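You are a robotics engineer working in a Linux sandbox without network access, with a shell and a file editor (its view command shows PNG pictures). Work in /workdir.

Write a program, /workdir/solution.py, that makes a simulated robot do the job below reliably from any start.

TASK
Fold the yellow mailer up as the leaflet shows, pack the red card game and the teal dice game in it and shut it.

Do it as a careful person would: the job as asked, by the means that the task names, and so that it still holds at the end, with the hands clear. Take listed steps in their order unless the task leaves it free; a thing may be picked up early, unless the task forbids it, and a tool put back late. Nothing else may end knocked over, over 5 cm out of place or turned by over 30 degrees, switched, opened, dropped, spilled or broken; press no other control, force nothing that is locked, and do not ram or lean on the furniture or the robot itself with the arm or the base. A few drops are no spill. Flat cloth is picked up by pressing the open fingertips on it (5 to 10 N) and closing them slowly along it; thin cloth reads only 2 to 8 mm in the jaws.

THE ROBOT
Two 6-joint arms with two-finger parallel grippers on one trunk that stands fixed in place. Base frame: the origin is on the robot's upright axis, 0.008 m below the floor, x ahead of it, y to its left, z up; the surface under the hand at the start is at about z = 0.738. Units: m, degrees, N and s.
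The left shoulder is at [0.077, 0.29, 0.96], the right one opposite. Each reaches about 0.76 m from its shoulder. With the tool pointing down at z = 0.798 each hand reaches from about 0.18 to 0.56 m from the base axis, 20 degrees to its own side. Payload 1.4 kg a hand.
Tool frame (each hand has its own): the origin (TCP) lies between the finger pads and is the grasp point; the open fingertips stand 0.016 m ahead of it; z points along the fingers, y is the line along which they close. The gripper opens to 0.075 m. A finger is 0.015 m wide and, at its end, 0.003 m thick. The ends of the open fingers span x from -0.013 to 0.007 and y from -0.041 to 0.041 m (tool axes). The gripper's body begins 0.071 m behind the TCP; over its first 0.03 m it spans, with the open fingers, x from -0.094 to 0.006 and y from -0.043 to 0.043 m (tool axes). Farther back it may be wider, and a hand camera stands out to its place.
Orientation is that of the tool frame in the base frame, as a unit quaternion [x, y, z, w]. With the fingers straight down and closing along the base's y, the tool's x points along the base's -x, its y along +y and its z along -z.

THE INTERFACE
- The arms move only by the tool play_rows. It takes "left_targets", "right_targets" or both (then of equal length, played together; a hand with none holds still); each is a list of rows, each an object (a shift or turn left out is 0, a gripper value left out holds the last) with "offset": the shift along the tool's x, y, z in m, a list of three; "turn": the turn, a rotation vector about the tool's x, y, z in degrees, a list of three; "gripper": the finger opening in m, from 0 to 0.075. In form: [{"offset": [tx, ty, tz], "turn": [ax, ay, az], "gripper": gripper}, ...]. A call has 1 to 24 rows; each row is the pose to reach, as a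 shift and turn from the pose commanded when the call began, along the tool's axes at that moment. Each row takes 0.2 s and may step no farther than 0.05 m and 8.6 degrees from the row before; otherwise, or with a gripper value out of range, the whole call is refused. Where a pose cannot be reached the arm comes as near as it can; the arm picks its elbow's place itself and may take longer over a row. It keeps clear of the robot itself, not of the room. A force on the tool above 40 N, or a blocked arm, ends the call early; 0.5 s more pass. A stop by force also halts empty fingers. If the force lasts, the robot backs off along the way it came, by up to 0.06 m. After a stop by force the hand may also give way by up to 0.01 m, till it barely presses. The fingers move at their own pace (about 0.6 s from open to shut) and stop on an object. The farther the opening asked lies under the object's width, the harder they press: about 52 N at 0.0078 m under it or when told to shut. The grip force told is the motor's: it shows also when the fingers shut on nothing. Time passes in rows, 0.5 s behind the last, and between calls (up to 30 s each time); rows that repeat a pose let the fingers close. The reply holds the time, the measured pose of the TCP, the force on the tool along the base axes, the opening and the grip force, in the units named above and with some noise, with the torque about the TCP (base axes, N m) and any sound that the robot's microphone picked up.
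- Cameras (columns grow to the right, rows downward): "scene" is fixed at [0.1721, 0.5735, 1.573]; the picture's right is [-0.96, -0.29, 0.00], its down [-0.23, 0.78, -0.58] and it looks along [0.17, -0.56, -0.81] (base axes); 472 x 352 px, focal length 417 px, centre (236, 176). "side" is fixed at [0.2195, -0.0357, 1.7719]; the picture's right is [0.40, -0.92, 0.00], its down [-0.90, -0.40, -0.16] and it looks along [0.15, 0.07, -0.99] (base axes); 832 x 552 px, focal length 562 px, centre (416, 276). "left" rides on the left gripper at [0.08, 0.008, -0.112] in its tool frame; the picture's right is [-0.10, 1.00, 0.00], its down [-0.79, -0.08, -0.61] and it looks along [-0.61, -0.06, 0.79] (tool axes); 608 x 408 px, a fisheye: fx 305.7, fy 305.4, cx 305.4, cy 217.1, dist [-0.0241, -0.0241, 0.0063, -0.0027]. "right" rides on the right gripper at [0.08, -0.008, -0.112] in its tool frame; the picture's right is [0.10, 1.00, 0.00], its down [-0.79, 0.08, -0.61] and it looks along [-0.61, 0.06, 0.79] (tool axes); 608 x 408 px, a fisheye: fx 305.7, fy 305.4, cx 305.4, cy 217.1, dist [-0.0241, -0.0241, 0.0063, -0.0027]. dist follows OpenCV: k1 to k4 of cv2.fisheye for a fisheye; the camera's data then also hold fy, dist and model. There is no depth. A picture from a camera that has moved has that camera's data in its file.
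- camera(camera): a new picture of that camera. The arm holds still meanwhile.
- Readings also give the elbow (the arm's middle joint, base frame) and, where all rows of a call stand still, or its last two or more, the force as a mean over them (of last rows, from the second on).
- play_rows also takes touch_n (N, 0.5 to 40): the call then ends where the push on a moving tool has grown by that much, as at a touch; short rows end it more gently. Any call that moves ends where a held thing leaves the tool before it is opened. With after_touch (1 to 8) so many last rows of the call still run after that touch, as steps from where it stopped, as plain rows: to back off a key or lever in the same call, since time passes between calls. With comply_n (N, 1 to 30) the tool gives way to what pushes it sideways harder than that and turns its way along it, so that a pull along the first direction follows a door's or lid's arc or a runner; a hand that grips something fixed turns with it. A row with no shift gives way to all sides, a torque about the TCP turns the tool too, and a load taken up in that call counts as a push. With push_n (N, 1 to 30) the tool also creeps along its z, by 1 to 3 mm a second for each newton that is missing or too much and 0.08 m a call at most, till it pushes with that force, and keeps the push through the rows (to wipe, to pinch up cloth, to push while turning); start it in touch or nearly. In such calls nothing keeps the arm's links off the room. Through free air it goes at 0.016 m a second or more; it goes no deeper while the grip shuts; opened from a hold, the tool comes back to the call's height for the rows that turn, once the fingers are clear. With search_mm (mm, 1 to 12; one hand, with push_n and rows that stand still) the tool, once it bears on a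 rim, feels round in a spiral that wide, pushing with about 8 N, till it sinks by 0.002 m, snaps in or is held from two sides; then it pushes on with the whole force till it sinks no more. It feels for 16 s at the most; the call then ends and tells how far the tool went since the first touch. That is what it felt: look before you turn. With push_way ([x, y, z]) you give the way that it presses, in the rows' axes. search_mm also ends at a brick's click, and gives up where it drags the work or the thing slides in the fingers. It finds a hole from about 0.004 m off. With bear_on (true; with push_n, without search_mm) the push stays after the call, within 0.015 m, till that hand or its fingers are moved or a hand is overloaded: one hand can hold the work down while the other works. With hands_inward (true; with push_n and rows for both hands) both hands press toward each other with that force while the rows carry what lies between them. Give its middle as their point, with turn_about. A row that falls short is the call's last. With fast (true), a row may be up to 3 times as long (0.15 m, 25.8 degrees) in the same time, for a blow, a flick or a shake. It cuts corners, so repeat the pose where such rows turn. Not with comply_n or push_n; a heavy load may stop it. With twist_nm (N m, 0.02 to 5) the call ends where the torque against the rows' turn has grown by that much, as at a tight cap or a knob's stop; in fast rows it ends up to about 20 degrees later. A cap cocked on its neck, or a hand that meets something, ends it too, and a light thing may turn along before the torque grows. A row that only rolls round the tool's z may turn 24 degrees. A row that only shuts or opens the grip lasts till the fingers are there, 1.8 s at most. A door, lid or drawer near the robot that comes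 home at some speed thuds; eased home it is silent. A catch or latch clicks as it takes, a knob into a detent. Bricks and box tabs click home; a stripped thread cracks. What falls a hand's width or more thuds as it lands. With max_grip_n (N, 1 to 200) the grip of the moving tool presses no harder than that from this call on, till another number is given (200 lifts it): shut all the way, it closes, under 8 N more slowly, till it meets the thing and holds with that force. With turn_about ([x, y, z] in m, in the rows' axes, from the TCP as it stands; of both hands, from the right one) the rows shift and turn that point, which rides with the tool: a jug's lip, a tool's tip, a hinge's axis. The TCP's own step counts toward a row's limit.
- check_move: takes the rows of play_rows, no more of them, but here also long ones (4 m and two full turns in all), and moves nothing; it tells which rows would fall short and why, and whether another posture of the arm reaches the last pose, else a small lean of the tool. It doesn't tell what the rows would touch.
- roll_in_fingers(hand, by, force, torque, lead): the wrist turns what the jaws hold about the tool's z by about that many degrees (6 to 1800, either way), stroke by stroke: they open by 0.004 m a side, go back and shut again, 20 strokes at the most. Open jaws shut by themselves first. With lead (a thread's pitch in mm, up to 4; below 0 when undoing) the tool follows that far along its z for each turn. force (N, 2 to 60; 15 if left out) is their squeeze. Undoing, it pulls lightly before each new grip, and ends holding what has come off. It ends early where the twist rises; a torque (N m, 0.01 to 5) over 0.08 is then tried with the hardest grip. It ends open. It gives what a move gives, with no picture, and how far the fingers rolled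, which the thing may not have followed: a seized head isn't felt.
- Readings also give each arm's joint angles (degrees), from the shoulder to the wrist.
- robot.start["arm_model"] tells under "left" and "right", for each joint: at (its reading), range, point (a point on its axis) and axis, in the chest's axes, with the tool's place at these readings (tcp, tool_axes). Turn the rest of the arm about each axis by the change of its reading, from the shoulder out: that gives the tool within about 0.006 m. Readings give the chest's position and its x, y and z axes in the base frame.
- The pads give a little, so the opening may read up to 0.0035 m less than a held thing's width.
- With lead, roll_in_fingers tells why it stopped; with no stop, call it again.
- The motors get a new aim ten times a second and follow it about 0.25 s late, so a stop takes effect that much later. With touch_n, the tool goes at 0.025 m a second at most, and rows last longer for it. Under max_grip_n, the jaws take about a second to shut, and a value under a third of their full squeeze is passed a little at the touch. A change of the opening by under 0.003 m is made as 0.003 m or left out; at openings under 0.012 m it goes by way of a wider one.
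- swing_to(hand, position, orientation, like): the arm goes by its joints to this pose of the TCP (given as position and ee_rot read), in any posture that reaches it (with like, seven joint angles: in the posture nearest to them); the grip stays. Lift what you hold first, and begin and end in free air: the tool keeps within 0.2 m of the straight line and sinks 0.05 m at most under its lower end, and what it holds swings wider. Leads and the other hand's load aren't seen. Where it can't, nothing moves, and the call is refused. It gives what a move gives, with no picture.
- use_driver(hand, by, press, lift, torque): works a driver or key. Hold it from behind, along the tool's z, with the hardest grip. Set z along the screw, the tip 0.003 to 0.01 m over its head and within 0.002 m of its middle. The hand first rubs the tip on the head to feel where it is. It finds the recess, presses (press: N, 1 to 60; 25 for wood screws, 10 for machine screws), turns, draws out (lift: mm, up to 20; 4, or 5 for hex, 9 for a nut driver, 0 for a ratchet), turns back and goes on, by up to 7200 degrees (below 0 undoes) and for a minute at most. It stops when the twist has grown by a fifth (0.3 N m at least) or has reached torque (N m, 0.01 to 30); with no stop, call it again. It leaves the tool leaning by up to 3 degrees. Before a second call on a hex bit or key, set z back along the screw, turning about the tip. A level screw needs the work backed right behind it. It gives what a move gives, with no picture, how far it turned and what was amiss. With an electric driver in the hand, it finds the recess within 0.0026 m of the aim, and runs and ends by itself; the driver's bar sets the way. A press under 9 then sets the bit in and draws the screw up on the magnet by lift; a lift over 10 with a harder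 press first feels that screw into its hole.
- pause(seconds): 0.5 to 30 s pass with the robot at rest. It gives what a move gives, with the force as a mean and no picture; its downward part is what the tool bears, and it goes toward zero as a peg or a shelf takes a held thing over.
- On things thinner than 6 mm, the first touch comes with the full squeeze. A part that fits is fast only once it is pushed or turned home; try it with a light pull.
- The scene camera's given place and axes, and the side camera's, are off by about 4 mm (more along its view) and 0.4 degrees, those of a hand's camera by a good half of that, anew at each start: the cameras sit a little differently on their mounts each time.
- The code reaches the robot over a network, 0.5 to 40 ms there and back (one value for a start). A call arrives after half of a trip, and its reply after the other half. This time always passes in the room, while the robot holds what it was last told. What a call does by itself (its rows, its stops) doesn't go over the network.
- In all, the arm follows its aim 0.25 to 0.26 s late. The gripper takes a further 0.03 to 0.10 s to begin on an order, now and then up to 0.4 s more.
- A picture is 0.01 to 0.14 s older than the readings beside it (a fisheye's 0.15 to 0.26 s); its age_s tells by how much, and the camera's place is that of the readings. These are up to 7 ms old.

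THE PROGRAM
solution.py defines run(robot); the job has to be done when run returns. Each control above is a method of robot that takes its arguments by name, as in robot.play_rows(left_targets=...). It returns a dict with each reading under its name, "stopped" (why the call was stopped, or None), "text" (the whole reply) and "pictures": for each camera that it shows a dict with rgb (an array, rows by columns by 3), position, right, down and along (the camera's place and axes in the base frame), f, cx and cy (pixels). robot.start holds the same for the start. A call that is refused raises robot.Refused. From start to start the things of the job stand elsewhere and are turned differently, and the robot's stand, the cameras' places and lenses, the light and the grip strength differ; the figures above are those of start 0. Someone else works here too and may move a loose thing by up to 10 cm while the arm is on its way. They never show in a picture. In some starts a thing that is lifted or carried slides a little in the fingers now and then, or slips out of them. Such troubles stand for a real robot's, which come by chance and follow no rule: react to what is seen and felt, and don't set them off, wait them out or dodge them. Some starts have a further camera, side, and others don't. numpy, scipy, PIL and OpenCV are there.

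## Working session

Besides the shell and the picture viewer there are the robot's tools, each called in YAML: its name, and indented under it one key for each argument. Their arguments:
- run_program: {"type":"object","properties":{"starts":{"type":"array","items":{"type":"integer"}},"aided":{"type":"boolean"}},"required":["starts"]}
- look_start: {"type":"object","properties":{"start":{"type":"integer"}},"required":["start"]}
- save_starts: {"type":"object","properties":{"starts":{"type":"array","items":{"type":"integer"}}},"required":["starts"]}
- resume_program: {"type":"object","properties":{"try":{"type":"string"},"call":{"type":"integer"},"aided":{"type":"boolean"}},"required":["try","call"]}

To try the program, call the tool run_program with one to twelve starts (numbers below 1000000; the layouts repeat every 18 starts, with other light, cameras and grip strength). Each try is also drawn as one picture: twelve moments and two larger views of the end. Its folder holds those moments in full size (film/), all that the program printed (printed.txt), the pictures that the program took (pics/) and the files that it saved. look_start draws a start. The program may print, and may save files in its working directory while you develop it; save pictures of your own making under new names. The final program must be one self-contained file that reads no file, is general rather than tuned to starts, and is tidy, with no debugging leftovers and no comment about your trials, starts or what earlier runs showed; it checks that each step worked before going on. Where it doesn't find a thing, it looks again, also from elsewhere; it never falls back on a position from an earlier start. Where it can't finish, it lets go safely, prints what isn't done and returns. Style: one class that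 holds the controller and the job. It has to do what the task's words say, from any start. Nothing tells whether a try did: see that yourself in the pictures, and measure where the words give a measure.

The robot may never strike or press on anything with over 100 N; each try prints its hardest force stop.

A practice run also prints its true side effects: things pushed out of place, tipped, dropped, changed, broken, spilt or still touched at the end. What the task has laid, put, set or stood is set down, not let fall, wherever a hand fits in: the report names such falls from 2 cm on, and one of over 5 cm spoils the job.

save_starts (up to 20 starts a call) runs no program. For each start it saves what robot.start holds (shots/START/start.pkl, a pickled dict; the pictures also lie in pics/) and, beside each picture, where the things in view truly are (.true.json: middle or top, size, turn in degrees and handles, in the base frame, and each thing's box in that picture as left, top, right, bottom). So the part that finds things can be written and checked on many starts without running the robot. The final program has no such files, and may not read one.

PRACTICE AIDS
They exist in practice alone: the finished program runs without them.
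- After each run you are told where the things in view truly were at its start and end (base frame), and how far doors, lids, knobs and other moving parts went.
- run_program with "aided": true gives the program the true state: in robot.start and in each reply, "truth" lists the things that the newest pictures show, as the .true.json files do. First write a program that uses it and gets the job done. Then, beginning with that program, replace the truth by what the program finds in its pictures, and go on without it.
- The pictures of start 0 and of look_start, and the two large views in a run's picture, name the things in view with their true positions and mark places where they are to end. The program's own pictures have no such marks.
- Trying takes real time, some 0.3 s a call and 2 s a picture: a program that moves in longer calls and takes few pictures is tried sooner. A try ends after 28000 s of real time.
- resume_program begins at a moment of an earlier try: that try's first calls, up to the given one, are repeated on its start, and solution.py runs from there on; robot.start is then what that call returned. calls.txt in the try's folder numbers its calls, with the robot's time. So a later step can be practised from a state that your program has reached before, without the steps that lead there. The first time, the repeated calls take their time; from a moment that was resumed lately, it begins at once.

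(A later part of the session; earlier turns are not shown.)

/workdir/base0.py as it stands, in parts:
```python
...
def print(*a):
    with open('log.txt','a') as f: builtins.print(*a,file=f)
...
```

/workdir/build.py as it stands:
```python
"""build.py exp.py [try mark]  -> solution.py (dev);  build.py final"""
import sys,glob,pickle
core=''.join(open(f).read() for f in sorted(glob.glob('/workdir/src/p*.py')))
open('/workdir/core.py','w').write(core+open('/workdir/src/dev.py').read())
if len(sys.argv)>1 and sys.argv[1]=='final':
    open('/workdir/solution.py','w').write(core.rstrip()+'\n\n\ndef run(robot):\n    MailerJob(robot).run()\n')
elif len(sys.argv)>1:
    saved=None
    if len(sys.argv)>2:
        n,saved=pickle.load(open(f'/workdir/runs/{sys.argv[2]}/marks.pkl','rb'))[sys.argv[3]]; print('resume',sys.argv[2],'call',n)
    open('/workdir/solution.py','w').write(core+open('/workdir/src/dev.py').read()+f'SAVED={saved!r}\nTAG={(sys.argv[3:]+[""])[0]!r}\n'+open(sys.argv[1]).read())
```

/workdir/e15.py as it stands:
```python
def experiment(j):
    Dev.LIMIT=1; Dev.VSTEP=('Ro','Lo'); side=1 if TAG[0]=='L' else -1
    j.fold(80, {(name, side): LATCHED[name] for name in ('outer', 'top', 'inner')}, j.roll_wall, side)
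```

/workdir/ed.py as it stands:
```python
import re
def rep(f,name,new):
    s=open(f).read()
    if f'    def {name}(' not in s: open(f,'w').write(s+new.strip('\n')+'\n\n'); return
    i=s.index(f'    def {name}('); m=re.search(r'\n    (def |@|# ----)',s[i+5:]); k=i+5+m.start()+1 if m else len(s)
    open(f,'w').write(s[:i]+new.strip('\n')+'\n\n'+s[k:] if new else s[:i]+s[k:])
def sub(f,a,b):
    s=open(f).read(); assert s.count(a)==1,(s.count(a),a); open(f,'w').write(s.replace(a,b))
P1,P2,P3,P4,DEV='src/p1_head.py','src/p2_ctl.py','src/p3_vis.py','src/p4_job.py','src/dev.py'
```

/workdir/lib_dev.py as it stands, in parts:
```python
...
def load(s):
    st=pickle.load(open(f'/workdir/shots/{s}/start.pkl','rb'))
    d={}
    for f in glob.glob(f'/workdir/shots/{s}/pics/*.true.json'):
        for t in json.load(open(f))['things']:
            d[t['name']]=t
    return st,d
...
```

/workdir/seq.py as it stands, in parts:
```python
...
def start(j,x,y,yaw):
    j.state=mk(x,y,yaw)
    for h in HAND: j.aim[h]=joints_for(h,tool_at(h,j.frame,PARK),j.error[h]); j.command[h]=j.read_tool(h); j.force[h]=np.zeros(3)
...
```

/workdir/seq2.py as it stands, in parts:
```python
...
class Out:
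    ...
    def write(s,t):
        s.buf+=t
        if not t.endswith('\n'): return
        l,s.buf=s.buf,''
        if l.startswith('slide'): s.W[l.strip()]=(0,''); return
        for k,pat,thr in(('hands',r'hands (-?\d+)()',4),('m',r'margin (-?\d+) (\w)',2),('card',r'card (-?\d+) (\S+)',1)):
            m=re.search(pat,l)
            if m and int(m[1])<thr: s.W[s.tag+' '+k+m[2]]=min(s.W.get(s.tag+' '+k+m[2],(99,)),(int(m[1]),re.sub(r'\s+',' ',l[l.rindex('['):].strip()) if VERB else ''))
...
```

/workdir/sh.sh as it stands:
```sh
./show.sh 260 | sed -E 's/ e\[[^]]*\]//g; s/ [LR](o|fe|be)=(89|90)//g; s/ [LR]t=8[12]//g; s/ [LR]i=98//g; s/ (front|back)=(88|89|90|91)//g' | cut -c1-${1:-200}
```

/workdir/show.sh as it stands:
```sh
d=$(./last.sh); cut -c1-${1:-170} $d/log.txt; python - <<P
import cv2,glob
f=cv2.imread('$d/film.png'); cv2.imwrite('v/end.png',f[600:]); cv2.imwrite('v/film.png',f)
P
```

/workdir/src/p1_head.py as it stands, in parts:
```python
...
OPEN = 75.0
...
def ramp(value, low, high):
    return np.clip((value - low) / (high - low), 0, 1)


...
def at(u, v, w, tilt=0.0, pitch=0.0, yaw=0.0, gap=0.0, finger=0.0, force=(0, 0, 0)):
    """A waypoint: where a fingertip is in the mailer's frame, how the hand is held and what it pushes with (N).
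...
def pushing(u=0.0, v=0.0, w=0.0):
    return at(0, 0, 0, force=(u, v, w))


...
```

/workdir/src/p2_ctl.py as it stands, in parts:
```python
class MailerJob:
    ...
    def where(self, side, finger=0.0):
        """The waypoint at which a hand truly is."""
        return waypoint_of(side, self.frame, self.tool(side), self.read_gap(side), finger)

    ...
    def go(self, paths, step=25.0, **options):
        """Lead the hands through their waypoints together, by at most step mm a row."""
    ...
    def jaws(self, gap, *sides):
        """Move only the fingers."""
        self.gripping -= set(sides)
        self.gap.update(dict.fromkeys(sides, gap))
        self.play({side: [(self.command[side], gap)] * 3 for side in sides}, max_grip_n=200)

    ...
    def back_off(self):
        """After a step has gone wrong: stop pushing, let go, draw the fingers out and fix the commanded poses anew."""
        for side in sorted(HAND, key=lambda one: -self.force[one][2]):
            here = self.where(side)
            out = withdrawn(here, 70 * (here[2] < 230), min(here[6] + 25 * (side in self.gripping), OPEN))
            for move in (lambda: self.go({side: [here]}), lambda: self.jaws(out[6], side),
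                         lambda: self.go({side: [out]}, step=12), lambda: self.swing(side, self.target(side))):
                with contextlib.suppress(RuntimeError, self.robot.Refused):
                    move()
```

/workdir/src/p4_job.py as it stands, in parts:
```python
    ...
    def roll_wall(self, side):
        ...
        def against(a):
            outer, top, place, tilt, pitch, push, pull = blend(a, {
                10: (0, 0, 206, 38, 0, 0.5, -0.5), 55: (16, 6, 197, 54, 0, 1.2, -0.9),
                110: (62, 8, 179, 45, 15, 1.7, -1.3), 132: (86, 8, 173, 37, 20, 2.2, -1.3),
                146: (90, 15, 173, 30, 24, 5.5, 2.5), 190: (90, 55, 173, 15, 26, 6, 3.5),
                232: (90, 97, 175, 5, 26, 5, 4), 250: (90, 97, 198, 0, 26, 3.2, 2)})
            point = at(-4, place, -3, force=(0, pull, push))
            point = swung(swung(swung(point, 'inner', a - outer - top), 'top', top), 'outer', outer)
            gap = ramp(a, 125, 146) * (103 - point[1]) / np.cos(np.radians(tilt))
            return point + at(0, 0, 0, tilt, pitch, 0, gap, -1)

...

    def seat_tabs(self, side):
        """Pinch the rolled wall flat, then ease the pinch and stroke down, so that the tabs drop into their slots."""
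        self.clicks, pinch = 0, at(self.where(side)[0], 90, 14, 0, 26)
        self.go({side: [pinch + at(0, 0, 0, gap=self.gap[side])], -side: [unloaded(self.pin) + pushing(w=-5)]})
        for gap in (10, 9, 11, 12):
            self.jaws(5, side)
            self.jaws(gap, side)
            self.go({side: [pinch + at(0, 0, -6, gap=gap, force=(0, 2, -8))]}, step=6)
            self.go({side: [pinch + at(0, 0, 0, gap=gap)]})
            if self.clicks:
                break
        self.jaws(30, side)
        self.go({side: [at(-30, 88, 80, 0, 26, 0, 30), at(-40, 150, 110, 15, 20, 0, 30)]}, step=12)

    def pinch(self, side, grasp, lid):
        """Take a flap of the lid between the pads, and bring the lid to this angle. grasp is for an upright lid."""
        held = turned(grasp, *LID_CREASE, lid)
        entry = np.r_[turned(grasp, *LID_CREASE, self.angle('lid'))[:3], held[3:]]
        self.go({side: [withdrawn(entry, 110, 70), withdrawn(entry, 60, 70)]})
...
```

```bash
cd /workdir && cat runs/$(ls runs | tail -1)/log.txt | cut -c1-150 | tail -n +8
```

```text
 296 r[-4 189 40] e[0 0 -1] ft[0 1 -5] g0.0 Ro=8 Rt=7 Ri=36
 297 r[-3 176 53] e[1 4 -6] ft[6 -5 -4] g0.0 Ro=15 Rt=10 Ri=41
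 298 r[-3 150 73] e[1 0 0] ft[8 -4 -4] g0.0 Ro=37 Ri=42
 299 r[-5 127 77] e[-1 0 -2] ft[5 -4 -3] g0.0 Ro=60 Rt=6 Ri=33
 300 r[-4 110 81] e[0 0 -1] ft[2 -2 0] g0.0 Ro=74 Ri=31 Rfe=87 Rbe=87
 301 r[-4 102 80] e[0 0 -1] ft[0 -3 -1] g0.0 Ro=81 Rt=5 Ri=30 Rfe=88 Rbe=88
 302 r[-4 100 81] e[0 0 -1] ft[1 -4 -1] g0.0 Ro=82
 303 r[-4 80 81] e[0 -4 2] ft[3 -3 2] g19 Ro=91 Rt=13 Ri=42 Rfe=95 Rbe=94
 304 r[-4 72 75] e[0 -5 1] ft[-6 -7 5] g28 Rt=32 Ri=48 Rfe=104 Rbe=100
 305 r[-3 69 65] e[1 -4 -1] ft[-2 -4 5] g31 Rt=60 Rfe=100 Rbe=97
 306 r[-4 69 54] e[0 -3 -3] ft[-4 -3 4] g31 Ro=88 Rt=83 Rfe=89 Rbe=89
 307 r[-4 73 48] e[0 0 0] ft[-2 -1 6] g31 back=84 Rt=85 Ri=62
 308 r[-4 73 38] e[0 3 -3] ft[0 0 3] g31 Ro=89 Rt=88 Ri=69
 309 r[-5 73 30] e[-1 4 -1] ft[-2 0 3] g34 Rt=89 Ri=71
 310 r[-4 72 24] e[0 3 -1] ft[-2 -2 4] g34 back=85 Rt=90 Ri=74 Rfe=90 Rbe=90
 311 r[-1 81 18] e[3 -9 4] ft[0 0 3] g34 l[26 18 12] e[1 -2 4] ft[-4 3 8] g0.0 Rt=89 Ri=67 Rfe=89 Rbe=89
  STOP 312 row 1 (left hand): the force on the tool passed its limit a [-0.1, 0.4, 0.1] [-0.1, 0.0, 0.6]
  FAIL Ro90 312 a move ended early ['roll_wall', 'seat_tabs', 'jaws', 'jaws', 'play', 'play']
328 Ro=51 Rt=51 Ri=61 ag0.86x4 at[342 -25 0]d[-40 -41 -1]
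EXC SystemError('halt Ro90') ['experiment:1461', 'fold:1305', 'insist:1428', 'insist:1293', 'act:1422']
END t 482.4 calls 328 front=85 lid=-28 Li=17 Lbe=-21 Lw=9 Ro=51 Rt=48 Ri=63 Rfe=86 Rbe=85 M[334 -26 740] 0
```

```bash
cd /workdir && grep -h "force on the tool" runs/*/log.txt | cut -c1-200 | tail -12; grep -l "force on the tool" runs/*/log.txt | tr '\n' ' '; ls runs/063_start0; cat > solution.py <<'E'
def run(robot):
    r=robot.play_rows(right_targets=[{'gripper':0.005}]*3,max_grip_n=200)
    open('log.txt','w').write(str(robot.start['text'])+'\n\n'+r['text'])
E
```

```text
  STOP 48 stopped in row 5 (right hand): the force on the tool passed its limit at 40 N (the readings are from after the stop); the commanded pose is now the measured one
  STOP 70 stopped in row 3 (right hand): the force on the tool passed its limit at 43 N (the readings are from after the stop); the commanded pose is now the measured one
  STOP 54 stopped in row 5 (right hand): the force on the tool passed its limit at 40 N (the readings are from after the stop); the commanded pose is now the measured one
  STOP 93 stopped in row 4 (right hand): the force on the tool passed its limit at 40 N (the readings are from after the stop); the commanded pose is now the measured one
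  STOP 225 stopped in row 21 (left hand): the force on the tool passed its limit at 40 N (the readings are from after the stop); the commanded pose is now the measured one
  STOP 252 row 1 (right hand): the force on the tool passed its limit [-1.5, 0.7, 2.4] [-1.2, 0.9, 5.5]
  STOP 272 row 1 (right hand): the force on the tool passed its limit [0.1, 1.6, 3.4] [-1.7, -2.8, 2.8]
  STOP 280 row 1 (left hand): the force on the tool passed its limit a [1.1, 0.5, 2.3] [3.5, 1.5, -1.3]
  STOP 452 row 2 (right hand): the force on the tool passed its limit [0.4, -0.5, 0.0] [-0.7, 0.4, 4.0]
  STOP 111 row 2 (left hand): the force on the tool passed its limit a [1.0, -0.9, 1.4] [-6.9, 0.7, 0.1]
  STOP 398 row 4 (left hand): the force on the tool passed its limit a [1.4, -0.6, 0.6] [-0.1, -0.7, -0.2]
  STOP 312 row 1 (left hand): the force on the tool passed its limit a [-0.1, 0.4, 0.1] [-0.1, 0.0, 0.6]
runs/017_start3/log.txt runs/029_start3/log.txt runs/031_start3/log.txt runs/038_start3/log.txt runs/040_start3/log.txt runs/048_start3/log.txt runs/049_start3/log.txt runs/054_start3/log.txt runs/057_start3/log.txt runs/060_start12/log.txt runs/062_start12/log.txt runs/063_start0/log.txt calls.txt
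film
film.png
log.txt
marks.pkl
pics
printed.txt
shots.pkl
solution.py
trace.pkl
```

resume_program:
  try: "063_start0"
  call: 311

```text
start 0: the program ran to its end; ended at 464 s after 1 calls; force stops 1, the hardest at 40 N; side effects: mailer right side is still touched; mailer right inner is still touched; picture: runs/064_start0/film.png
truly, at the start (base frame, m): yellow mailer middle [0.271, -0.002, 0.74], turned -89.0 degrees; red card game middle [0.365, 0.346, 0.749], turned 164.0 degrees; yellow mailer inside top [0.275, -0.002, 0.741], turned -89.0 degrees; teal dice game middle [0.354, -0.275, 0.75], turned -86.0 degrees; yellow mailer right outer wall middle [0.273, -0.125, 0.74], turned to 0.0 degrees (shut 90.0, open 0.0); yellow mailer left outer wall middle [0.268, 0.121, 0.74], turned to 0.0 degrees (shut 90.0, open 0.0); yellow mailer left wall top middle [0.268, 0.153, 0.74], turned to 0.0 degrees (shut 90.0, open 0.0); yellow mailer left back ear middle [0.361, 0.118, 0.74], turned to 0.0 degrees (shut 90.0, open 0.0); yellow mailer left inner wall middle [0.267, 0.186, 0.74], turned to 0.0 degrees (shut 90.0, open 0.0); yellow mailer right wall top middle [0.274, -0.158, 0.74], turned to 0.0 degrees (shut 90.0, open 0.0); yellow mailer right front ear middle [0.181, -0.123, 0.74], turned to -0.0 degrees (shut 90.0, open 0.0); yellow mailer right inner wall middle [0.274, -0.191, 0.74], turned to 0.0 degrees (shut 90.0, open 0.0); yellow mailer right back ear middle [0.365, -0.119, 0.74], turned to 0.0 degrees (shut 90.0, open 0.0); yellow mailer front wall middle [0.177, -0.004, 0.74], turned to 0.0 degrees (shut 90.0, open 0.0); yellow mailer left front ear middle [0.176, 0.114, 0.74], turned to -0.0 degrees (shut 90.0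, open 0.0); yellow mailer back wall middle [0.364, -0.001, 0.74], turned to -0.0 degrees (shut 90.0, open 0.0)
truly, at the end (base frame, m): yellow mailer middle [0.376, 0.017, 0.74], turned -89.0 degrees; red card game middle [0.365, 0.346, 0.749], turned 164.0 degrees; yellow mailer inside top [0.38, 0.017, 0.742], turned -89.0 degrees; teal dice game middle [0.354, -0.275, 0.75], turned -86.0 degrees; yellow mailer right outer wall middle [0.378, -0.076, 0.77], turned to 90.0 degrees (shut 90.0, open 0.0); yellow mailer right inner wall middle [0.378, -0.07, 0.772], turned to 111.5 degrees (shut 90.0, open 0.0); yellow mailer right front ear middle [0.34, -0.074, 0.771], turned to 89.6 degrees (shut 90.0, open 0.0); yellow mailer right wall top middle [0.378, -0.073, 0.8], turned to 68.5 degrees (shut 90.0, open 0.0); yellow mailer right back ear middle [0.416, -0.072, 0.771], turned to 89.6 degrees (shut 90.0, open 0.0); yellow mailer back wall middle [0.443, 0.018, 0.77], turned to 84.2 degrees (shut 90.0, open 0.0); yellow mailer front wall middle [0.309, 0.016, 0.769], turned to 84.5 degrees (shut 90.0, open 0.0); yellow mailer left outer wall middle [0.374, 0.14, 0.741], turned to 0.4 degrees (shut 90.0, open 0.0); yellow mailer left back ear middle [0.453, 0.134, 0.767], turned to -26.3 degrees (shut 90.0, open 0.0); yellow mailer lid middle [0.478, 0.019, 0.853], turned to -24.9 degrees (shut 90.0, open 0.0); yellow mailer left wall top middle [0.373, 0.173, 0.741], turned to -1.3 degrees (shut 90.0, open 0.0); yellow mailer left front ear middle [0.302, 0.134, 0.768], turned to -10.4 degrees (shut 90.0, open 0.0)
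truly, parts that move: yellow mailer right outer wall turns from 90 (shut) to 0 (open) degrees: 0 at the start, 0 to 91.4 on the way, 90 at the end; yellow mailer left outer wall turns from 90 (shut) to 0 (open) degrees: 0 at the start, 0 to 0.4 on the way, 0.4 at the end; yellow mailer left wall top turns from 90 (shut) to 0 (open) degrees: 0 at the start, -1.4 to 0 on the way, -1.3 at the end; yellow mailer left back ear turns from 90 (shut) to 0 (open) degrees: 0 at the start, -26.3 to 0 on the way, -26.3 at the end; yellow mailer left inner wall turns from 90 (shut) to 0 (open) degrees: 0 at the start, 0 to 16.6 on the way, 16.6 at the end; yellow mailer right wall top turns from 90 (shut) to 0 (open) degrees: 0 at the start, -1.1 to 89.7 on the way, 68.5 at the end; yellow mailer right front ear turns from 90 (shut) to 0 (open) degrees: -0 at the start, -0 to 103.5 on the way, 89.6 at the end; yellow mailer right inner wall turns from 90 (shut) to 0 (open) degrees: 0 at the start, 0 to 111.5 on the way, 111.5 at the end
```

```bash
cd /workdir && cat runs/$(ls runs | tail -1)/log.txt | grep -v -E "chest|elbow|ee_rot" | cut -c1-400; ./sh.sh
```

```text
time: 463.0
left_position: [0.3937, 0.0479, 0.7504]
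left_ft_force: [-3.2, 3.0, 8.5]
left_moment: [0.0, -0.1, 0.05]
left_width: 0.0
left_gripper_force: 38.0
left_joint angles: [33.8, 34.1, 0.0, 128.9, -20.6, 72.4, -39.6]
right_position: [0.3685, -0.0683, 0.7662]
right_ft_force: [0.2, 1.7, 2.8]
right_moment: [-0.08, -0.04, 0.0]
right_width: 0.0338
right_gripper_force: 0.5
right_joint angles: [38.7, 31.0, 0.0, 119.1, 8.5, 103.0, 36.0]
left joints allow a turn about the tool's z of: [80.0, -160.0]
right joints allow a turn about the tool's z of: [80.0, -160.0]

time: 463.9
left_position: [0.398, 0.0467, 0.7538]
left_ft_force: [0.2, 0.5, -0.2]
left_mean force: [-4.51, 2.99, 9.24]
left_moment: [-0.01, -0.06, -0.02]
left_width: 0.0
left_gripper_force: 0.0
left_joint angles: [33.7, 33.9, 0.0, 128.8, -21.5, 72.7, -39.5]
right_position: [0.3693, -0.0733, 0.7661]
right_ft_force: [-0.8, -0.2, 0.0]
right_mean force: [-0.41, 0.49, 4.34]
right_moment: [-0.05, 0.02, 0.0]
right_width: 0.0086
right_gripper_force: 24.5
right_joint angles: [38.5, 30.9, 0.0, 119.1, 9.1, 104.0, 35.8]
right joints allow a turn about the tool's z of: [80.0, -160.0]
stops so far: 1, the hardest at 40 N
stopped in row 1 (left hand): the force on the tool passed its limit at 40 N (the readings are from after the stop); the commanded pose is now the measured one
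time: 463.0
left_position: [0.3937, 0.0479, 0.7504]
left_ee_rot: [0.599, 0.72, -0.128, 0.326]
left_ft_force: [-3.2, 3.0, 8.5]
left_moment: [0.0, -0.1, 0.05]
left_width: 0.0
left_gripper_force: 38.0
left_joint angles: [33.8, 34.1, 0.0, 128.9, -20.6, 72.4, -39.6]
left_elbow: [0.1992, 0.206, 1.179]
right_position: [0.3685, -0.0683, 0.7662]
right_ee_rot: [-0.003, 0.976, 0.024, 0.215]
right_ft_force: [0.2, 1.7, 2.8]
right_moment: [-0.08, -0.04, 0.0]
right_width: 0.0338
right_gripper_force: 0.5
right_joint angles: [38.7, 31.0, 0.0, 119.1, 8.5, 103.0, 36.0]
right_elbow: [0.182, -0.2022, 1.186]
left joints allow a turn about the tool's z of: [80.0, -160.0]
right joints allow a turn about the tool's z of: [80.0, -160.0]
chest position: [-0.0002, -0.0001, 0.9598]
chest axes: [[1.0, 0.0, 0.0002], [0.0, 1.0, -0.0001], [-0.0002, 0.0001, 1.0]]

time: 463.9
left_position: [0.398, 0.0467, 0.7538]
left_ee_rot: [0.597, 0.718, -0.125, 0.335]
left_ft_force: [0.2, 0.5, -0.2]
left_mean force: [-4.51, 2.99, 9.24]
left_moment: [-0.01, -0.06, -0.02]
left_width: 0.0
left_gripper_force: 0.0
left_joint angles: [33.7, 33.9, 0.0, 128.8, -21.5, 72.7, -39.5]
left_elbow: [0.1991, 0.207, 1.1788]
right_position: [0.3693, -0.0733, 0.7661]
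right_ee_rot: [-0.001, 0.976, 0.013, 0.215]
right_ft_force: [-0.8, -0.2, 0.0]
right_mean force: [-0.41, 0.49, 4.34]
right_moment: [-0.05, 0.02, 0.0]
right_width: 0.0086
right_gripper_force: 24.5
right_joint angles: [38.5, 30.9, 0.0, 119.1, 9.1, 104.0, 35.8]
right_elbow: [0.182, -0.203, 1.1869]
right joints allow a turn about the tool's z of: [80.0, -160.0]
chest position: [-0.0, -0.0001, 0.9598]
chest axes: [[1.0, 0.0, 0.0], [0.0, 1.0, 0.0], [0.0, 0.0, 1.0]]
stops so far: 1, the hardest at 40 N
stopped in row 1 (left hand): the force on the tool passed its limit at 40 N (the readings are from after the stop); the commanded pose is now the measured one
```

```bash
cd /workdir && python - <<'E'
from ed import *
sub(P4,"""            gap = ramp(a, 125, 146) * (103 - point[1]) / np.cos(np.radians(tilt))
            return point + at(0, 0, 0, tilt, pitch, 0, gap, -1)""","""            return point + at(0, 0, 0, tilt, pitch, 0, 31 * ramp(a, 45, 100), -1)""")
sub(P4,"""132: (86, 8, 173, 37, 20, 2.2, -1.3),
                146: (90, 15, 173, 30, 24, 5.5, 2.5), 190: (90, 55, 173, 15, 26, 6, 3.5),""","""132: (86, 8, 174, 37, 20, 2.2, -1.3),
                146: (90, 15, 174, 30, 24, 5, 2), 190: (90, 55, 174, 15, 26, 6, 3),""")
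sub(P4,"232: (90, 97, 175,","232: (90, 97, 176,")
sub(P4,"""            self.jaws(5, side)
            self.jaws(gap, side)
            self.go({side: [pinch + at(0, 0, -6, gap=gap, force=(0, 2, -8))]}, step=6)
""","""            with contextlib.suppress(RuntimeError):
                self.jaws(6.5, side)
                self.jaws(gap, side)
                self.go({side: [pinch + at(0, 0, -6, gap=gap, force=(0, 2, -8))]}, step=6)
""")
sub(P4,"for gap in (10, 9, 11, 12):","for gap in (10, 11, 9.6, 12):")
sub(P2,"min(here[6] + 25 * (side in self.gripping), OPEN))","min(here[6] + 20 * (side in self.gripping or 1 < here[6] < 15), OPEN))")
E
python build.py e15.py 062_start0 Ro90
```

```text
resume 062_start0 call 288
```

resume_program:
  try: "062_start0"
  call: 288
  aided: true

```text
start 0: the program ran to its end; ended at 494 s after 45 calls; force stops 1, the hardest at 40 N; side effects: none; picture: runs/065_start0/film.png
truly, at the start (base frame, m): yellow mailer middle [0.271, -0.002, 0.74], turned -89.0 degrees; red card game middle [0.365, 0.346, 0.749], turned 164.0 degrees; yellow mailer inside top [0.275, -0.002, 0.741], turned -89.0 degrees; teal dice game middle [0.354, -0.275, 0.75], turned -86.0 degrees; yellow mailer right outer wall middle [0.273, -0.125, 0.74], turned to 0.0 degrees (shut 90.0, open 0.0); yellow mailer left outer wall middle [0.268, 0.121, 0.74], turned to 0.0 degrees (shut 90.0, open 0.0); yellow mailer left wall top middle [0.268, 0.153, 0.74], turned to 0.0 degrees (shut 90.0, open 0.0); yellow mailer left back ear middle [0.361, 0.118, 0.74], turned to 0.0 degrees (shut 90.0, open 0.0); yellow mailer left inner wall middle [0.267, 0.186, 0.74], turned to 0.0 degrees (shut 90.0, open 0.0); yellow mailer right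 wall top middle [0.274, -0.158, 0.74], turned to 0.0 degrees (shut 90.0, open 0.0); yellow mailer right front ear middle [0.181, -0.123, 0.74], turned to -0.0 degrees (shut 90.0, open 0.0); yellow mailer right inner wall middle [0.274, -0.191, 0.74], turned to 0.0 degrees (shut 90.0, open 0.0); yellow mailer right back ear middle [0.365, -0.119, 0.74], turned to 0.0 degrees (shut 90.0, open 0.0); yellow mailer front wall middle [0.177, -0.004, 0.74], turned to 0.0 degrees (shut 90.0, open 0.0); yellow mailer left front ear middle [0.176, 0.114, 0.74], turned to -0.0 degrees (shut 90.0, open 0.0); yellow mailer back wall middle [0.364, -0.001, 0.74], turned to -0.0 degrees (shut 90.0, open 0.0)
truly, at the end (base frame, m): yellow mailer middle [0.374, 0.011, 0.74], turned -89.0 degrees; red card game middle [0.365, 0.346, 0.749], turned 164.0 degrees; yellow mailer inside top [0.378, 0.011, 0.741], turned -89.0 degrees; teal dice game middle [0.354, -0.275, 0.75], turned -86.0 degrees; yellow mailer right lid wing middle [0.48, -0.09, 0.853], turned to 0.0 degrees (shut 90.0, open 0.0); yellow mailer right wall top middle [0.376, -0.079, 0.8], turned to 75.2 degrees (shut 90.0, open 0.0); yellow mailer left front ear middle [0.3, 0.127, 0.768], turned to -10.4 degrees (shut 90.0, open 0.0); yellow mailer left lid wing middle [0.472, 0.117, 0.855], turned to 9.2 degrees (shut 90.0, open 0.0); yellow mailer right outer wall middle [0.376, -0.082, 0.77], turned to 89.7 degrees (shut 90.0, open 0.0); yellow mailer right inner wall middle [0.376, -0.075, 0.772], turned to 103.9 degrees (shut 90.0, open 0.0); yellow mailer right back ear middle [0.415, -0.078, 0.771], turned to 89.5 degrees (shut 90.0, open 0.0); yellow mailer right front ear middle [0.338, -0.08, 0.771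], turned to 89.5 degrees (shut 90.0, open 0.0); yellow mailer lid middle [0.477, 0.014, 0.852], turned to -25.4 degrees (shut 90.0, open 0.0); yellow mailer tuck flap middle [0.523, 0.015, 0.927], turned to 0.1 degrees (shut 90.0, open 0.0); yellow mailer left inner wall middle [0.37, 0.198, 0.748], turned to 16.8 degrees (shut 90.0, open 0.0); yellow mailer left outer wall middle [0.371, 0.134, 0.74], turned to 0.1 degrees (shut 90.0, open 0.0)
truly, parts that move: yellow mailer right outer wall turns from 90 (shut) to 0 (open) degrees: 0 at the start, 0 to 91.6 on the way, 89.7 at the end; yellow mailer left outer wall turns from 90 (shut) to 0 (open) degrees: 0 at the start, 0 to 0.4 on the way, 0.1 at the end; yellow mailer left wall top turns from 90 (shut) to 0 (open) degrees: 0 at the start, -1.4 to 0 on the way, -1.3 at the end; yellow mailer left back ear turns from 90 (shut) to 0 (open) degrees: 0 at the start, -26.3 to 0 on the way, -26.3 at the end; yellow mailer left inner wall turns from 90 (shut) to 0 (open) degrees: 0 at the start, 0 to 16.8 on the way, 16.8 at the end; yellow mailer right wall top turns from 90 (shut) to 0 (open) degrees: 0 at the start, -1.1 to 89.4 on the way, 75.2 at the end; yellow mailer right front ear turns from 90 (shut) to 0 (open) degrees: -0 at the start, -0 to 106.9 on the way, 89.5 at the end; yellow mailer right inner wall turns from 90 (shut) to 0 (open) degrees: 0 at the start, 0 to 110.9 on the way, 103.9 at the end
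```

```bash
cd /workdir && cat runs/$(ls runs | tail -1)/log.txt | cut -c1-150 | tail -n +13
```

```text
 301 r[-5 101 82] e[-1 0 0] ft[2 -2 -1] g32 Ro=80 Ri=35 Rfe=88 Rbe=88
 302 r[-4 99 82] e[0 -1 0] ft[1 -4 2] g32 Ro=81
 303 r[-4 82 79] e[0 -2 0] ft[3 -4 0] g32 Ro=91 Rt=12 Ri=45 Rfe=96 Rbe=94
 304 r[-4 76 75] e[0 0 0] ft[0 -5 5] g32 Ro=92 Rt=28 Ri=51 Rfe=107 Rbe=102
 305 r[-4 72 67] e[0 -1 -2] ft[-5 -7 6] g32 Rt=54 Ri=50 Rfe=106 Rbe=101
 306 r[-5 69 56] e[-1 -2 -4] ft[-5 -5 5] g32 Ro=86 Rt=75 Ri=51 Rfe=89 Rbe=89
 307 r[-5 73 46] e[-1 0 -3] ft[-2 -2 5] g32 back=84 Ro=88 Rt=85 Ri=64
 308 r[-6 74 36] e[-2 4 -4] ft[-3 -2 4] g32 Ro=89 Rt=88 Ri=71
 309 r[-5 71 26] e[-1 2 -3] ft[1 0 2] g32 back=85 Rt=89 Ri=72
 310 r[0 79 19] e[5 -11 5] ft[-1 0 4] g32 l[26 18 12] e[1 -2 4] ft[-5 3 6] g0.0 Rt=88 Ri=67
 jaws 6.5 [9.0] back=84 Ro=90 Rt=69 Ri=111 Rfe=90 Rbe=90 M[376 17 740] 1
 jaws 10 [10.8] Rt=70 Ri=108 M[376 16 740] 1
 313 r[0 90 10] e[5 0 2] ft[1 4 8] g10.8 Ri=109
 314 r[-3 87 9] e[2 -3 -5] ft[-2 -4 -6] g10.8 Rt=69 M[376 15 740] 1
 jaws 6.5 [9.0] Rt=70 Ri=110
 jaws 11 [10.8] Rt=69 Ri=109
 317 r[-2 91 9] e[3 1 1] ft[1 4 11] g11.2 M[375 15 740] 1
 318 r[-4 88 9] e[1 -2 -5] ft[-2 -2 -3] g10.8 
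 jaws 6.5 [9.0] Rt=70 Ri=110
 jaws 9.6 [11.9] Ri=109 M[376 15 740] 1
  STOP 321 row 4 (right hand): the force on the tool passed its limit [-0.1, 0.2, 0.6] [-0.2, 0.1, 0.5]
 322 r[-4 90 10] e[1 0 -4] ft[0 -3 -2] g13 Rt=75 Ri=104 M[377 14 740] 1
 jaws 6.5 [9.0] Ri=105 M[376 16 740] 1
 jaws 12 [11.9] Ri=104 M[376 15 740] 1
 325 r[-8 97 9] e[-3 7 1] ft[0 2 12] g11.9 M[373 9 740] 1
 326 r[-7 93 11] e[-2 3 -3] ft[-1 -1 -4] g11.9 M[374 11 740] 1
 jaws 30 [29.9] 
 328 r[-43 153 109] e[-3 3 -1] ft[2 2 0] g30 
 329 l[22 20 83] e[-3 0 -5] ft[0 0 -4] g0.0 
clicks 0
333 Ro=90 Rt=82/75! Ri=98/104! Lfe=-19/-10! 
END t 494.0 calls 333 lid=-25 Li=17 Lfe=-10 Lw=9 Ro=90 Rt=75 Ri=104 Rfe=90 Rbe=90 M[374 11 740] 1
```

```bash
cd /workdir && cat > tab.py <<'E'
import pickle,sys,numpy as np
run,h,a,b=sys.argv[1],*map(int,sys.argv[2:5])
for t in pickle.load(open(f'runs/{run}/trace.pkl','rb')):
    T=t.get('truth',{})
    if a<=t['n']<=b and t['h']==h and all((k,h) in T for k in('outer','top','inner')):
        A=np.array([T[k,h] for k in('outer','top','inner')]); c=np.radians(np.cumsum(A)); L=np.array([59,6.5,59])
        print(t['n'],A,'tab %.1f %.1f'%(93.5+L@np.cos(c),1.5+L@np.sin(c)),'g%.1f'%t['gap'],t['force'].round(),t['ft'],[T.get((k,h)) for k in('front ear','back ear')])
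E
python tab.py 065_start0 -1 309 327; python tab.py 062_start12 1 391 398
```

```text
309 [88.8 89.4 72.4] tab 68.6 5.0 g32.0 [ 0.  2. -2.] [0.6, -0.1, 2.4] [89.4, 89.4]
310 [88.6 88.3 66.9] tab 62.4 7.9 g32.0 [0. 0. 0.] [-1.1, 0.1, 4.3] [89.4, 89.4]
311 [ 90.   69.1 110.9] tab 87.4 3.8 g9.0 [0. 0. 0.] [0.8, -1.1, 5.1] [89.6, 89.6]
312 [ 89.8  69.6 108.2] tab 85.2 3.8 g10.8 [0. 0. 0.] [-0.1, -1.2, 3.7] [89.6, 89.6]
313 [ 89.8  69.5 109. ] tab 85.9 3.8 g10.8 [ 0.  2. -8.] [1.1, 3.8, 8.2] [89.6, 89.6]
314 [ 89.8  69.4 109.1] tab 85.9 3.8 g10.8 [0. 0. 0.] [-1.6, -3.9, -5.6] [89.6, 89.6]
315 [ 90.   69.7 110.3] tab 87.4 3.8 g9.0 [0. 0. 0.] [0.1, -1.5, -6.4] [89.6, 89.6]
316 [ 89.8  69.4 109. ] tab 85.8 3.8 g10.8 [0. 0. 0.] [-0.1, -1.4, -3.8] [89.6, 89.6]
317 [ 89.8  69.4 109.1] tab 85.9 3.8 g11.2 [ 0.  2. -8.] [0.6, 3.6, 11.2] [89.6, 89.6]
318 [ 89.8  69.4 109.1] tab 85.9 3.8 g10.8 [0. 0. 0.] [-1.7, -1.7, -3.0] [89.6, 89.6]
319 [ 90.   69.8 110.2] tab 87.4 3.7 g9.0 [0. 0. 0.] [2.3, 0.5, 0.5] [89.6, 89.6]
320 [ 89.8  69.8 108.9] tab 86.1 3.8 g11.9 [0. 0. 0.] [-4.3, -3.2, -1.3] [89.6, 89.6]
321 [ 89.7  74.6 104.8] tab 86.6 3.3 g10.1 [ 0.  2. -8.] [-0.2, 0.1, 0.5] [89.6, 89.6]
322 [ 89.7  74.7 104.4] tab 86.3 3.3 g13.0 [0. 0. 0.] [-0.5, -3.1, -1.7] [89.5, 89.5]
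323 [ 89.8  75.  105.2] tab 87.4 3.2 g9.0 [0. 0. 0.] [1.0, 0.1, -0.7] [89.6, 89.6]
324 [ 89.7  74.7 104.3] tab 86.2 3.3 g11.9 [0. 0. 0.] [1.6, -0.4, -3.2] [89.5, 89.5]
325 [ 89.7  75.2 103.9] tab 86.3 3.2 g11.9 [ 0.  2. -8.] [-0.1, 2.0, 11.8] [89.5, 89.5]
326 [ 89.7  75.2 103.9] tab 86.3 3.2 g11.9 [0. 0. 0.] [-0.8, -1.0, -4.4] [89.5, 89.5]
327 [ 89.7  75.2 103.9] tab 86.3 3.2 g29.9 [0. 0. 0.] [1.1, -0.3, -3.4] [89.5, 89.5]
391 [88.9 97.7 59.2] tab 64.0 5.9 g39.0 [0. 0. 0.] [2.8, -2.3, -0.3] [89.5, 89.5]
392 [ 90.   68.9 111.2] tab 87.5 3.8 g9.0 [0. 0. 0.] [2.5, -0.7, 0.3] [89.6, 89.6]
393 [ 89.8  69.5 108.5] tab 85.4 3.8 g10.5 [0. 0. 0.] [1.2, 0.0, -0.1] [89.6, 89.6]
394 [ 89.8  69.6 108.6] tab 85.6 3.8 g10.9 [ 0.  2. -8.] [0.2, -3.6, 12.3] [89.6, 89.6]
395 [ 89.8  69.5 108.8] tab 85.7 3.8 g10.5 [0. 0. 0.] [-0.1, 1.2, -3.3] [89.6, 89.6]
396 [ 90.   70.2 109.9] tab 87.5 3.7 g8.6 [0. 0. 0.] [-1.8, 2.4, -2.9] [89.6, 89.6]
397 [ 89.9  70.4 109.7] tab 87.5 3.7 g9.0 [0. 0. 0.] [-2.0, 2.8, -1.5] [89.6, 89.6]
398 [ 89.8  73.9 106.3] tab 87.5 3.3 g9.4 [ 0.  2. -8.] [1.4, -0.6, 0.6] [89.6, 89.6]
```

```bash
cd /workdir && python - <<'E'
from ed import *
rep(P4,'seat_tabs','''
    def seat_tabs(self, side):
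        """Take the rolled wall loosely between the pads and stroke its inner half out and down, till the tabs click."""
        self.clicks, pinch = 0, at(self.where(side)[0], 90, 19, 0, 26)
        self.go({side: [pinch + at(0, 0, 0, gap=self.gap[side])]})
        for pull in (6, 8, 10):
            with contextlib.suppress(RuntimeError):
                self.jaws(11, side)
                for depth, press in ((0, 0), (12, pull + 6)):
                    self.go({side: [pinch + at(0, 0, -depth, gap=11, force=(0, pull, -press))],
                             -side: [self.pin + pushing(v=pull - 2)]}, step=6)
            self.go({side: [pinch + at(0, 0, -6, gap=11)], -side: [self.pin]})
            if self.clicks:
                break
            self.go({side: [pinch + at(0, 0, 0, gap=17)]})
        self.jaws(30, side)
        self.go({side: [at(-30, 88, 80, 0, 26, 0, 30), at(-40, 150, 110, 15, 20, 0, 30)]}, step=12)
''')
E
python build.py e15.py 062_start0 Ro90
```

```text
resume 062_start0 call 288
```

resume_program:
  try: "062_start0"
  call: 288
  aided: true

```text
start 0: the program ran to its end; ended at 497 s after 45 calls; force stops 0; side effects: none; picture: runs/066_start0/film.png
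truly, at the start (base frame, m): yellow mailer middle [0.271, -0.002, 0.74], turned -89.0 degrees; red card game middle [0.365, 0.346, 0.749], turned 164.0 degrees; yellow mailer inside top [0.275, -0.002, 0.741], turned -89.0 degrees; teal dice game middle [0.354, -0.275, 0.75], turned -86.0 degrees; yellow mailer right outer wall middle [0.273, -0.125, 0.74], turned to 0.0 degrees (shut 90.0, open 0.0); yellow mailer left outer wall middle [0.268, 0.121, 0.74], turned to 0.0 degrees (shut 90.0, open 0.0); yellow mailer left wall top middle [0.268, 0.153, 0.74], turned to 0.0 degrees (shut 90.0, open 0.0); yellow mailer left back ear middle [0.361, 0.118, 0.74], turned to 0.0 degrees (shut 90.0, open 0.0); yellow mailer left inner wall middle [0.267, 0.186, 0.74], turned to 0.0 degrees (shut 90.0, open 0.0); yellow mailer right wall top middle [0.274, -0.158, 0.74], turned to 0.0 degrees (shut 90.0, open 0.0); yellow mailer right front ear middle [0.181, -0.123, 0.74], turned to -0.0 degrees (shut 90.0, open 0.0); yellow mailer right inner wall middle [0.274, -0.191, 0.74], turned to 0.0 degrees (shut 90.0, open 0.0); yellow mailer right back ear middle [0.365, -0.119, 0.74], turned to 0.0 degrees (shut 90.0, open 0.0); yellow mailer front wall middle [0.177, -0.004, 0.74], turned to 0.0 degrees (shut 90.0, open 0.0); yellow mailer left front ear middle [0.176, 0.114, 0.74], turned to -0.0 degrees (shut 90.0, open 0.0); yellow mailer back wall middle [0.364, -0.001, 0.74], turned to -0.0 degrees (shut 90.0, open 0.0)
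truly, at the end (base frame, m): yellow mailer middle [0.376, 0.015, 0.74], turned -89.0 degrees; red card game middle [0.365, 0.346, 0.749], turned 164.0 degrees; yellow mailer inside top [0.38, 0.015, 0.741], turned -89.0 degrees; teal dice game middle [0.354, -0.275, 0.75], turned -86.0 degrees; yellow mailer right lid wing middle [0.48, -0.088, 0.854], turned to 0.0 degrees (shut 90.0, open 0.0); yellow mailer right wall top middle [0.377, -0.076, 0.8], turned to 76.9 degrees (shut 90.0, open 0.0); yellow mailer left front ear middle [0.302, 0.131, 0.768], turned to -10.4 degrees (shut 90.0, open 0.0); yellow mailer left lid wing middle [0.474, 0.12, 0.855], turned to 9.2 degrees (shut 90.0, open 0.0); yellow mailer right outer wall middle [0.377, -0.079, 0.77], turned to 89.6 degrees (shut 90.0, open 0.0); yellow mailer right inner wall middle [0.377, -0.072, 0.771], turned to 102.2 degrees (shut 90.0, open 0.0); yellow mailer right back ear middle [0.416, -0.075, 0.771], turned to 89.5 degrees (shut 90.0, open 0.0); yellow mailer right front ear middle [0.339, -0.076, 0.771], turned to 89.5 degrees (shut 90.0, open 0.0); yellow mailer tuck flap middle [0.522, 0.017, 0.928], turned to 0.1 degrees (shut 90.0, open 0.0); yellow mailer lid middle [0.478, 0.016, 0.852], turned to -24.8 degrees (shut 90.0, open 0.0); yellow mailer left inner wall middle [0.372, 0.202, 0.748], turned to 16.6 degrees (shut 90.0, open 0.0); yellow mailer left outer wall middle [0.374, 0.138, 0.74], turned to 0.1 degrees (shut 90.0, open 0.0)
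truly, parts that move: yellow mailer right outer wall turns from 90 (shut) to 0 (open) degrees: 0 at the start, 0 to 91.8 on the way, 89.6 at the end; yellow mailer left outer wall turns from 90 (shut) to 0 (open) degrees: 0 at the start, 0 to 0.2 on the way, 0.1 at the end; yellow mailer left wall top turns from 90 (shut) to 0 (open) degrees: 0 at the start, -1.4 to 0 on the way, -1.4 at the end; yellow mailer left back ear turns from 90 (shut) to 0 (open) degrees: 0 at the start, -26.3 to 0 on the way, -26.3 at the end; yellow mailer left inner wall turns from 90 (shut) to 0 (open) degrees: 0 at the start, 0 to 16.6 on the way, 16.6 at the end; yellow mailer right wall top turns from 90 (shut) to 0 (open) degrees: 0 at the start, -1.1 to 85.7 on the way, 76.9 at the end; yellow mailer right front ear turns from 90 (shut) to 0 (open) degrees: -0 at the start, -0 to 108.4 on the way, 89.5 at the end; yellow mailer right inner wall turns from 90 (shut) to 0 (open) degrees: 0 at the start, 0 to 108.6 on the way, 102.2 at the end
```

```bash
cd /workdir && R=$(ls runs | tail -1); cat runs/$R/log.txt | cut -c1-150 | tail -n +22; python tab.py $R -1 310 330
```

```text
 310 r[-5 72 22] e[-1 2 -3] ft[-1 -1 2] g32 Rt=86 Ri=79
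 311 r[-3 81 21] e[2 -9 2] ft[6 5 -3] g32 Rt=85 Ri=72
 jaws 11 [12.6] Ro=90 Rt=70 Ri=105 Rfe=90 Rbe=90
 313 r[-2 90 21] e[3 0 2] ft[0 6 4] g11.9 l[28 22 9] e[3 2 1] ft[-3 -2 26] g0.0 Ri=106
 314 r[-5 90 8] e[0 0 1] ft[0 5 16] g11.5 l[28 22 9] e[3 2 1] ft[-2 -2 26] g0.0 Ri=108
 315 r[-6 88 8] e[-1 -2 -5] ft[-2 -2 -5] g11.5 l[27 19 10] e[2 -1 2] ft[-4 3 23] g0.0 
 316 r[-5 87 19] e[0 -3 0] ft[-1 0 -3] g18 Ro=89 Rt=68 Ri=104
 jaws 11 [10.8] Ro=90 Rt=70 Ri=108
 318 r[-3 90 19] e[2 0 0] ft[-1 8 3] g11.2 l[29 22 10] e[4 2 2] ft[-1 -5 25] g0.0 Ri=109
 319 r[-5 92 9] e[-1 2 2] ft[-1 7 20] g11.2 l[29 22 9] e[4 2 2] ft[0 -6 25] g0.0 Rt=74 Ri=106
 320 r[-7 88 9] e[-2 -2 -4] ft[0 -2 -4] g10.4 l[27 20 10] e[2 0 3] ft[-2 3 24] g0.0 Ri=105
 321 r[-5 86 20] e[0 -4 1] ft[0 -1 -2] g17 
 jaws 11 [10.4] 
 323 r[-2 91 20] e[3 1 1] ft[-1 7 4] g11.5 l[30 21 10] e[5 1 2] ft[-1 -7 26] g0.0 Rt=75
  KEY 324 right hand out of reach, approached as far as the arm can row 8 (row 8: the arm would meet the robot's body; short by 0.007 m and 1.0 degree
 325 r[-5 88 12] e[0 -2 -1] ft[3 0 -7] g10.8 l[27 20 9] e[2 0 2] ft[-5 2 23] g0.0 Rt=77 Ri=102
 326 r[-1 85 24] e[4 -5 5] ft[0 -1 -3] g17 
 jaws 30 [29.5] 
 328 r[-37 148 114] e[3 -2 4] ft[3 2 0] g30 
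 329 l[24 19 86] e[-1 -1 -2] ft[-2 2 -3] g0.0 M[376 15 740] 1
clicks 0
333 Ro=90 Rt=82/77! Lfe=-19/-10! 
END t 496.6 calls 333 lid=-25 Li=17 Lfe=-10 Lw=9 Ro=90 Rt=77 Ri=102 Rfe=90 Rbe=90 M[376 15 740] 1
310 [88.8 85.7 78.8] tab 71.3 4.6 g32.0 [ 0.  2. -2.] [-1.3, -1.0, 2.2] [89.4, 89.4]
311 [88.5 84.9 71.8] tab 63.8 7.7 g32.0 [0. 0. 0.] [6.2, 5.4, -2.7] [89.4, 89.3]
312 [ 90.1  69.5 105.4] tab 82.2 4.0 g12.6 [0. 0. 0.] [2.1, 0.4, 0.5] [89.7, 89.7]
313 [ 89.6  69.7 106.4] tab 83.4 4.0 g11.9 [0. 6. 0.] [0.0, 5.5, 3.6] [89.5, 89.5]
314 [ 89.8  69.6 108.2] tab 85.2 3.8 g11.5 [  0.   6. -12.] [0.5, 5.3, 16.2] [89.6, 89.6]
315 [ 89.8  69.6 108.2] tab 85.2 3.8 g11.5 [0. 0. 0.] [-2.1, -1.8, -4.8] [89.6, 89.6]
316 [ 89.4  67.9 104. ] tab 79.2 4.7 g17.6 [0. 0. 0.] [-1.4, -0.1, -2.8] [89.5, 89.5]
317 [ 89.8  69.6 108.3] tab 85.3 3.8 g10.8 [0. 0. 0.] [-1.0, -1.2, -3.0] [89.6, 89.6]
318 [ 89.8  69.6 108.6] tab 85.6 3.8 g11.2 [0. 8. 0.] [-0.8, 7.6, 2.7] [89.6, 89.6]
319 [ 89.8  73.8 106.3] tab 87.4 3.3 g11.2 [  0.   8. -14.] [-1.0, 7.1, 20.4] [89.6, 89.6]
320 [ 89.7  73.6 105.4] tab 86.2 3.4 g10.4 [0. 0. 0.] [-0.3, -2.0, -3.7] [89.6, 89.6]
321 [ 89.7  73.6 105.4] tab 86.2 3.4 g16.6 [0. 0. 0.] [0.1, -0.8, -2.4] [89.6, 89.6]
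322 [ 89.7  73.6 105.4] tab 86.2 3.4 g10.4 [0. 0. 0.] [0.0, -0.9, -2.5] [89.6, 89.6]
323 [ 89.8  75.2 105. ] tab 87.4 3.2 g11.5 [ 0. 10.  0.] [-1.1, 6.8, 3.5] [89.6, 89.6]
324 [ 89.7  78.1 102.2] tab 87.5 2.9 g11.5 [  0.  10. -16.] [-0.5, 8.6, 19.5] [89.5, 89.5]
325 [ 89.6  77.  102.2] tab 86.4 3.0 g10.8 [0. 0. 0.] [3.2, 0.5, -6.8] [89.5, 89.5]
326 [ 89.6  76.9 102.2] tab 86.3 3.0 g16.6 [0. 0. 0.] [-0.1, -0.7, -3.3] [89.5, 89.5]
327 [ 89.6  76.9 102.2] tab 86.3 3.0 g29.5 [0. 0. 0.] [1.0, 0.7, -3.0] [89.5, 89.5]
328 [ 89.6  76.9 102.2] tab 86.3 3.0 g29.5 [0. 0. 0.] [3.2, 1.8, -0.5] [89.5, 89.5]
330 [ 89.6  76.9 102.2] tab 86.3 3.0 g74.9 [0. 0. 0.] [-5.4, 0.3, -3.7] [89.5, 89.5]
```

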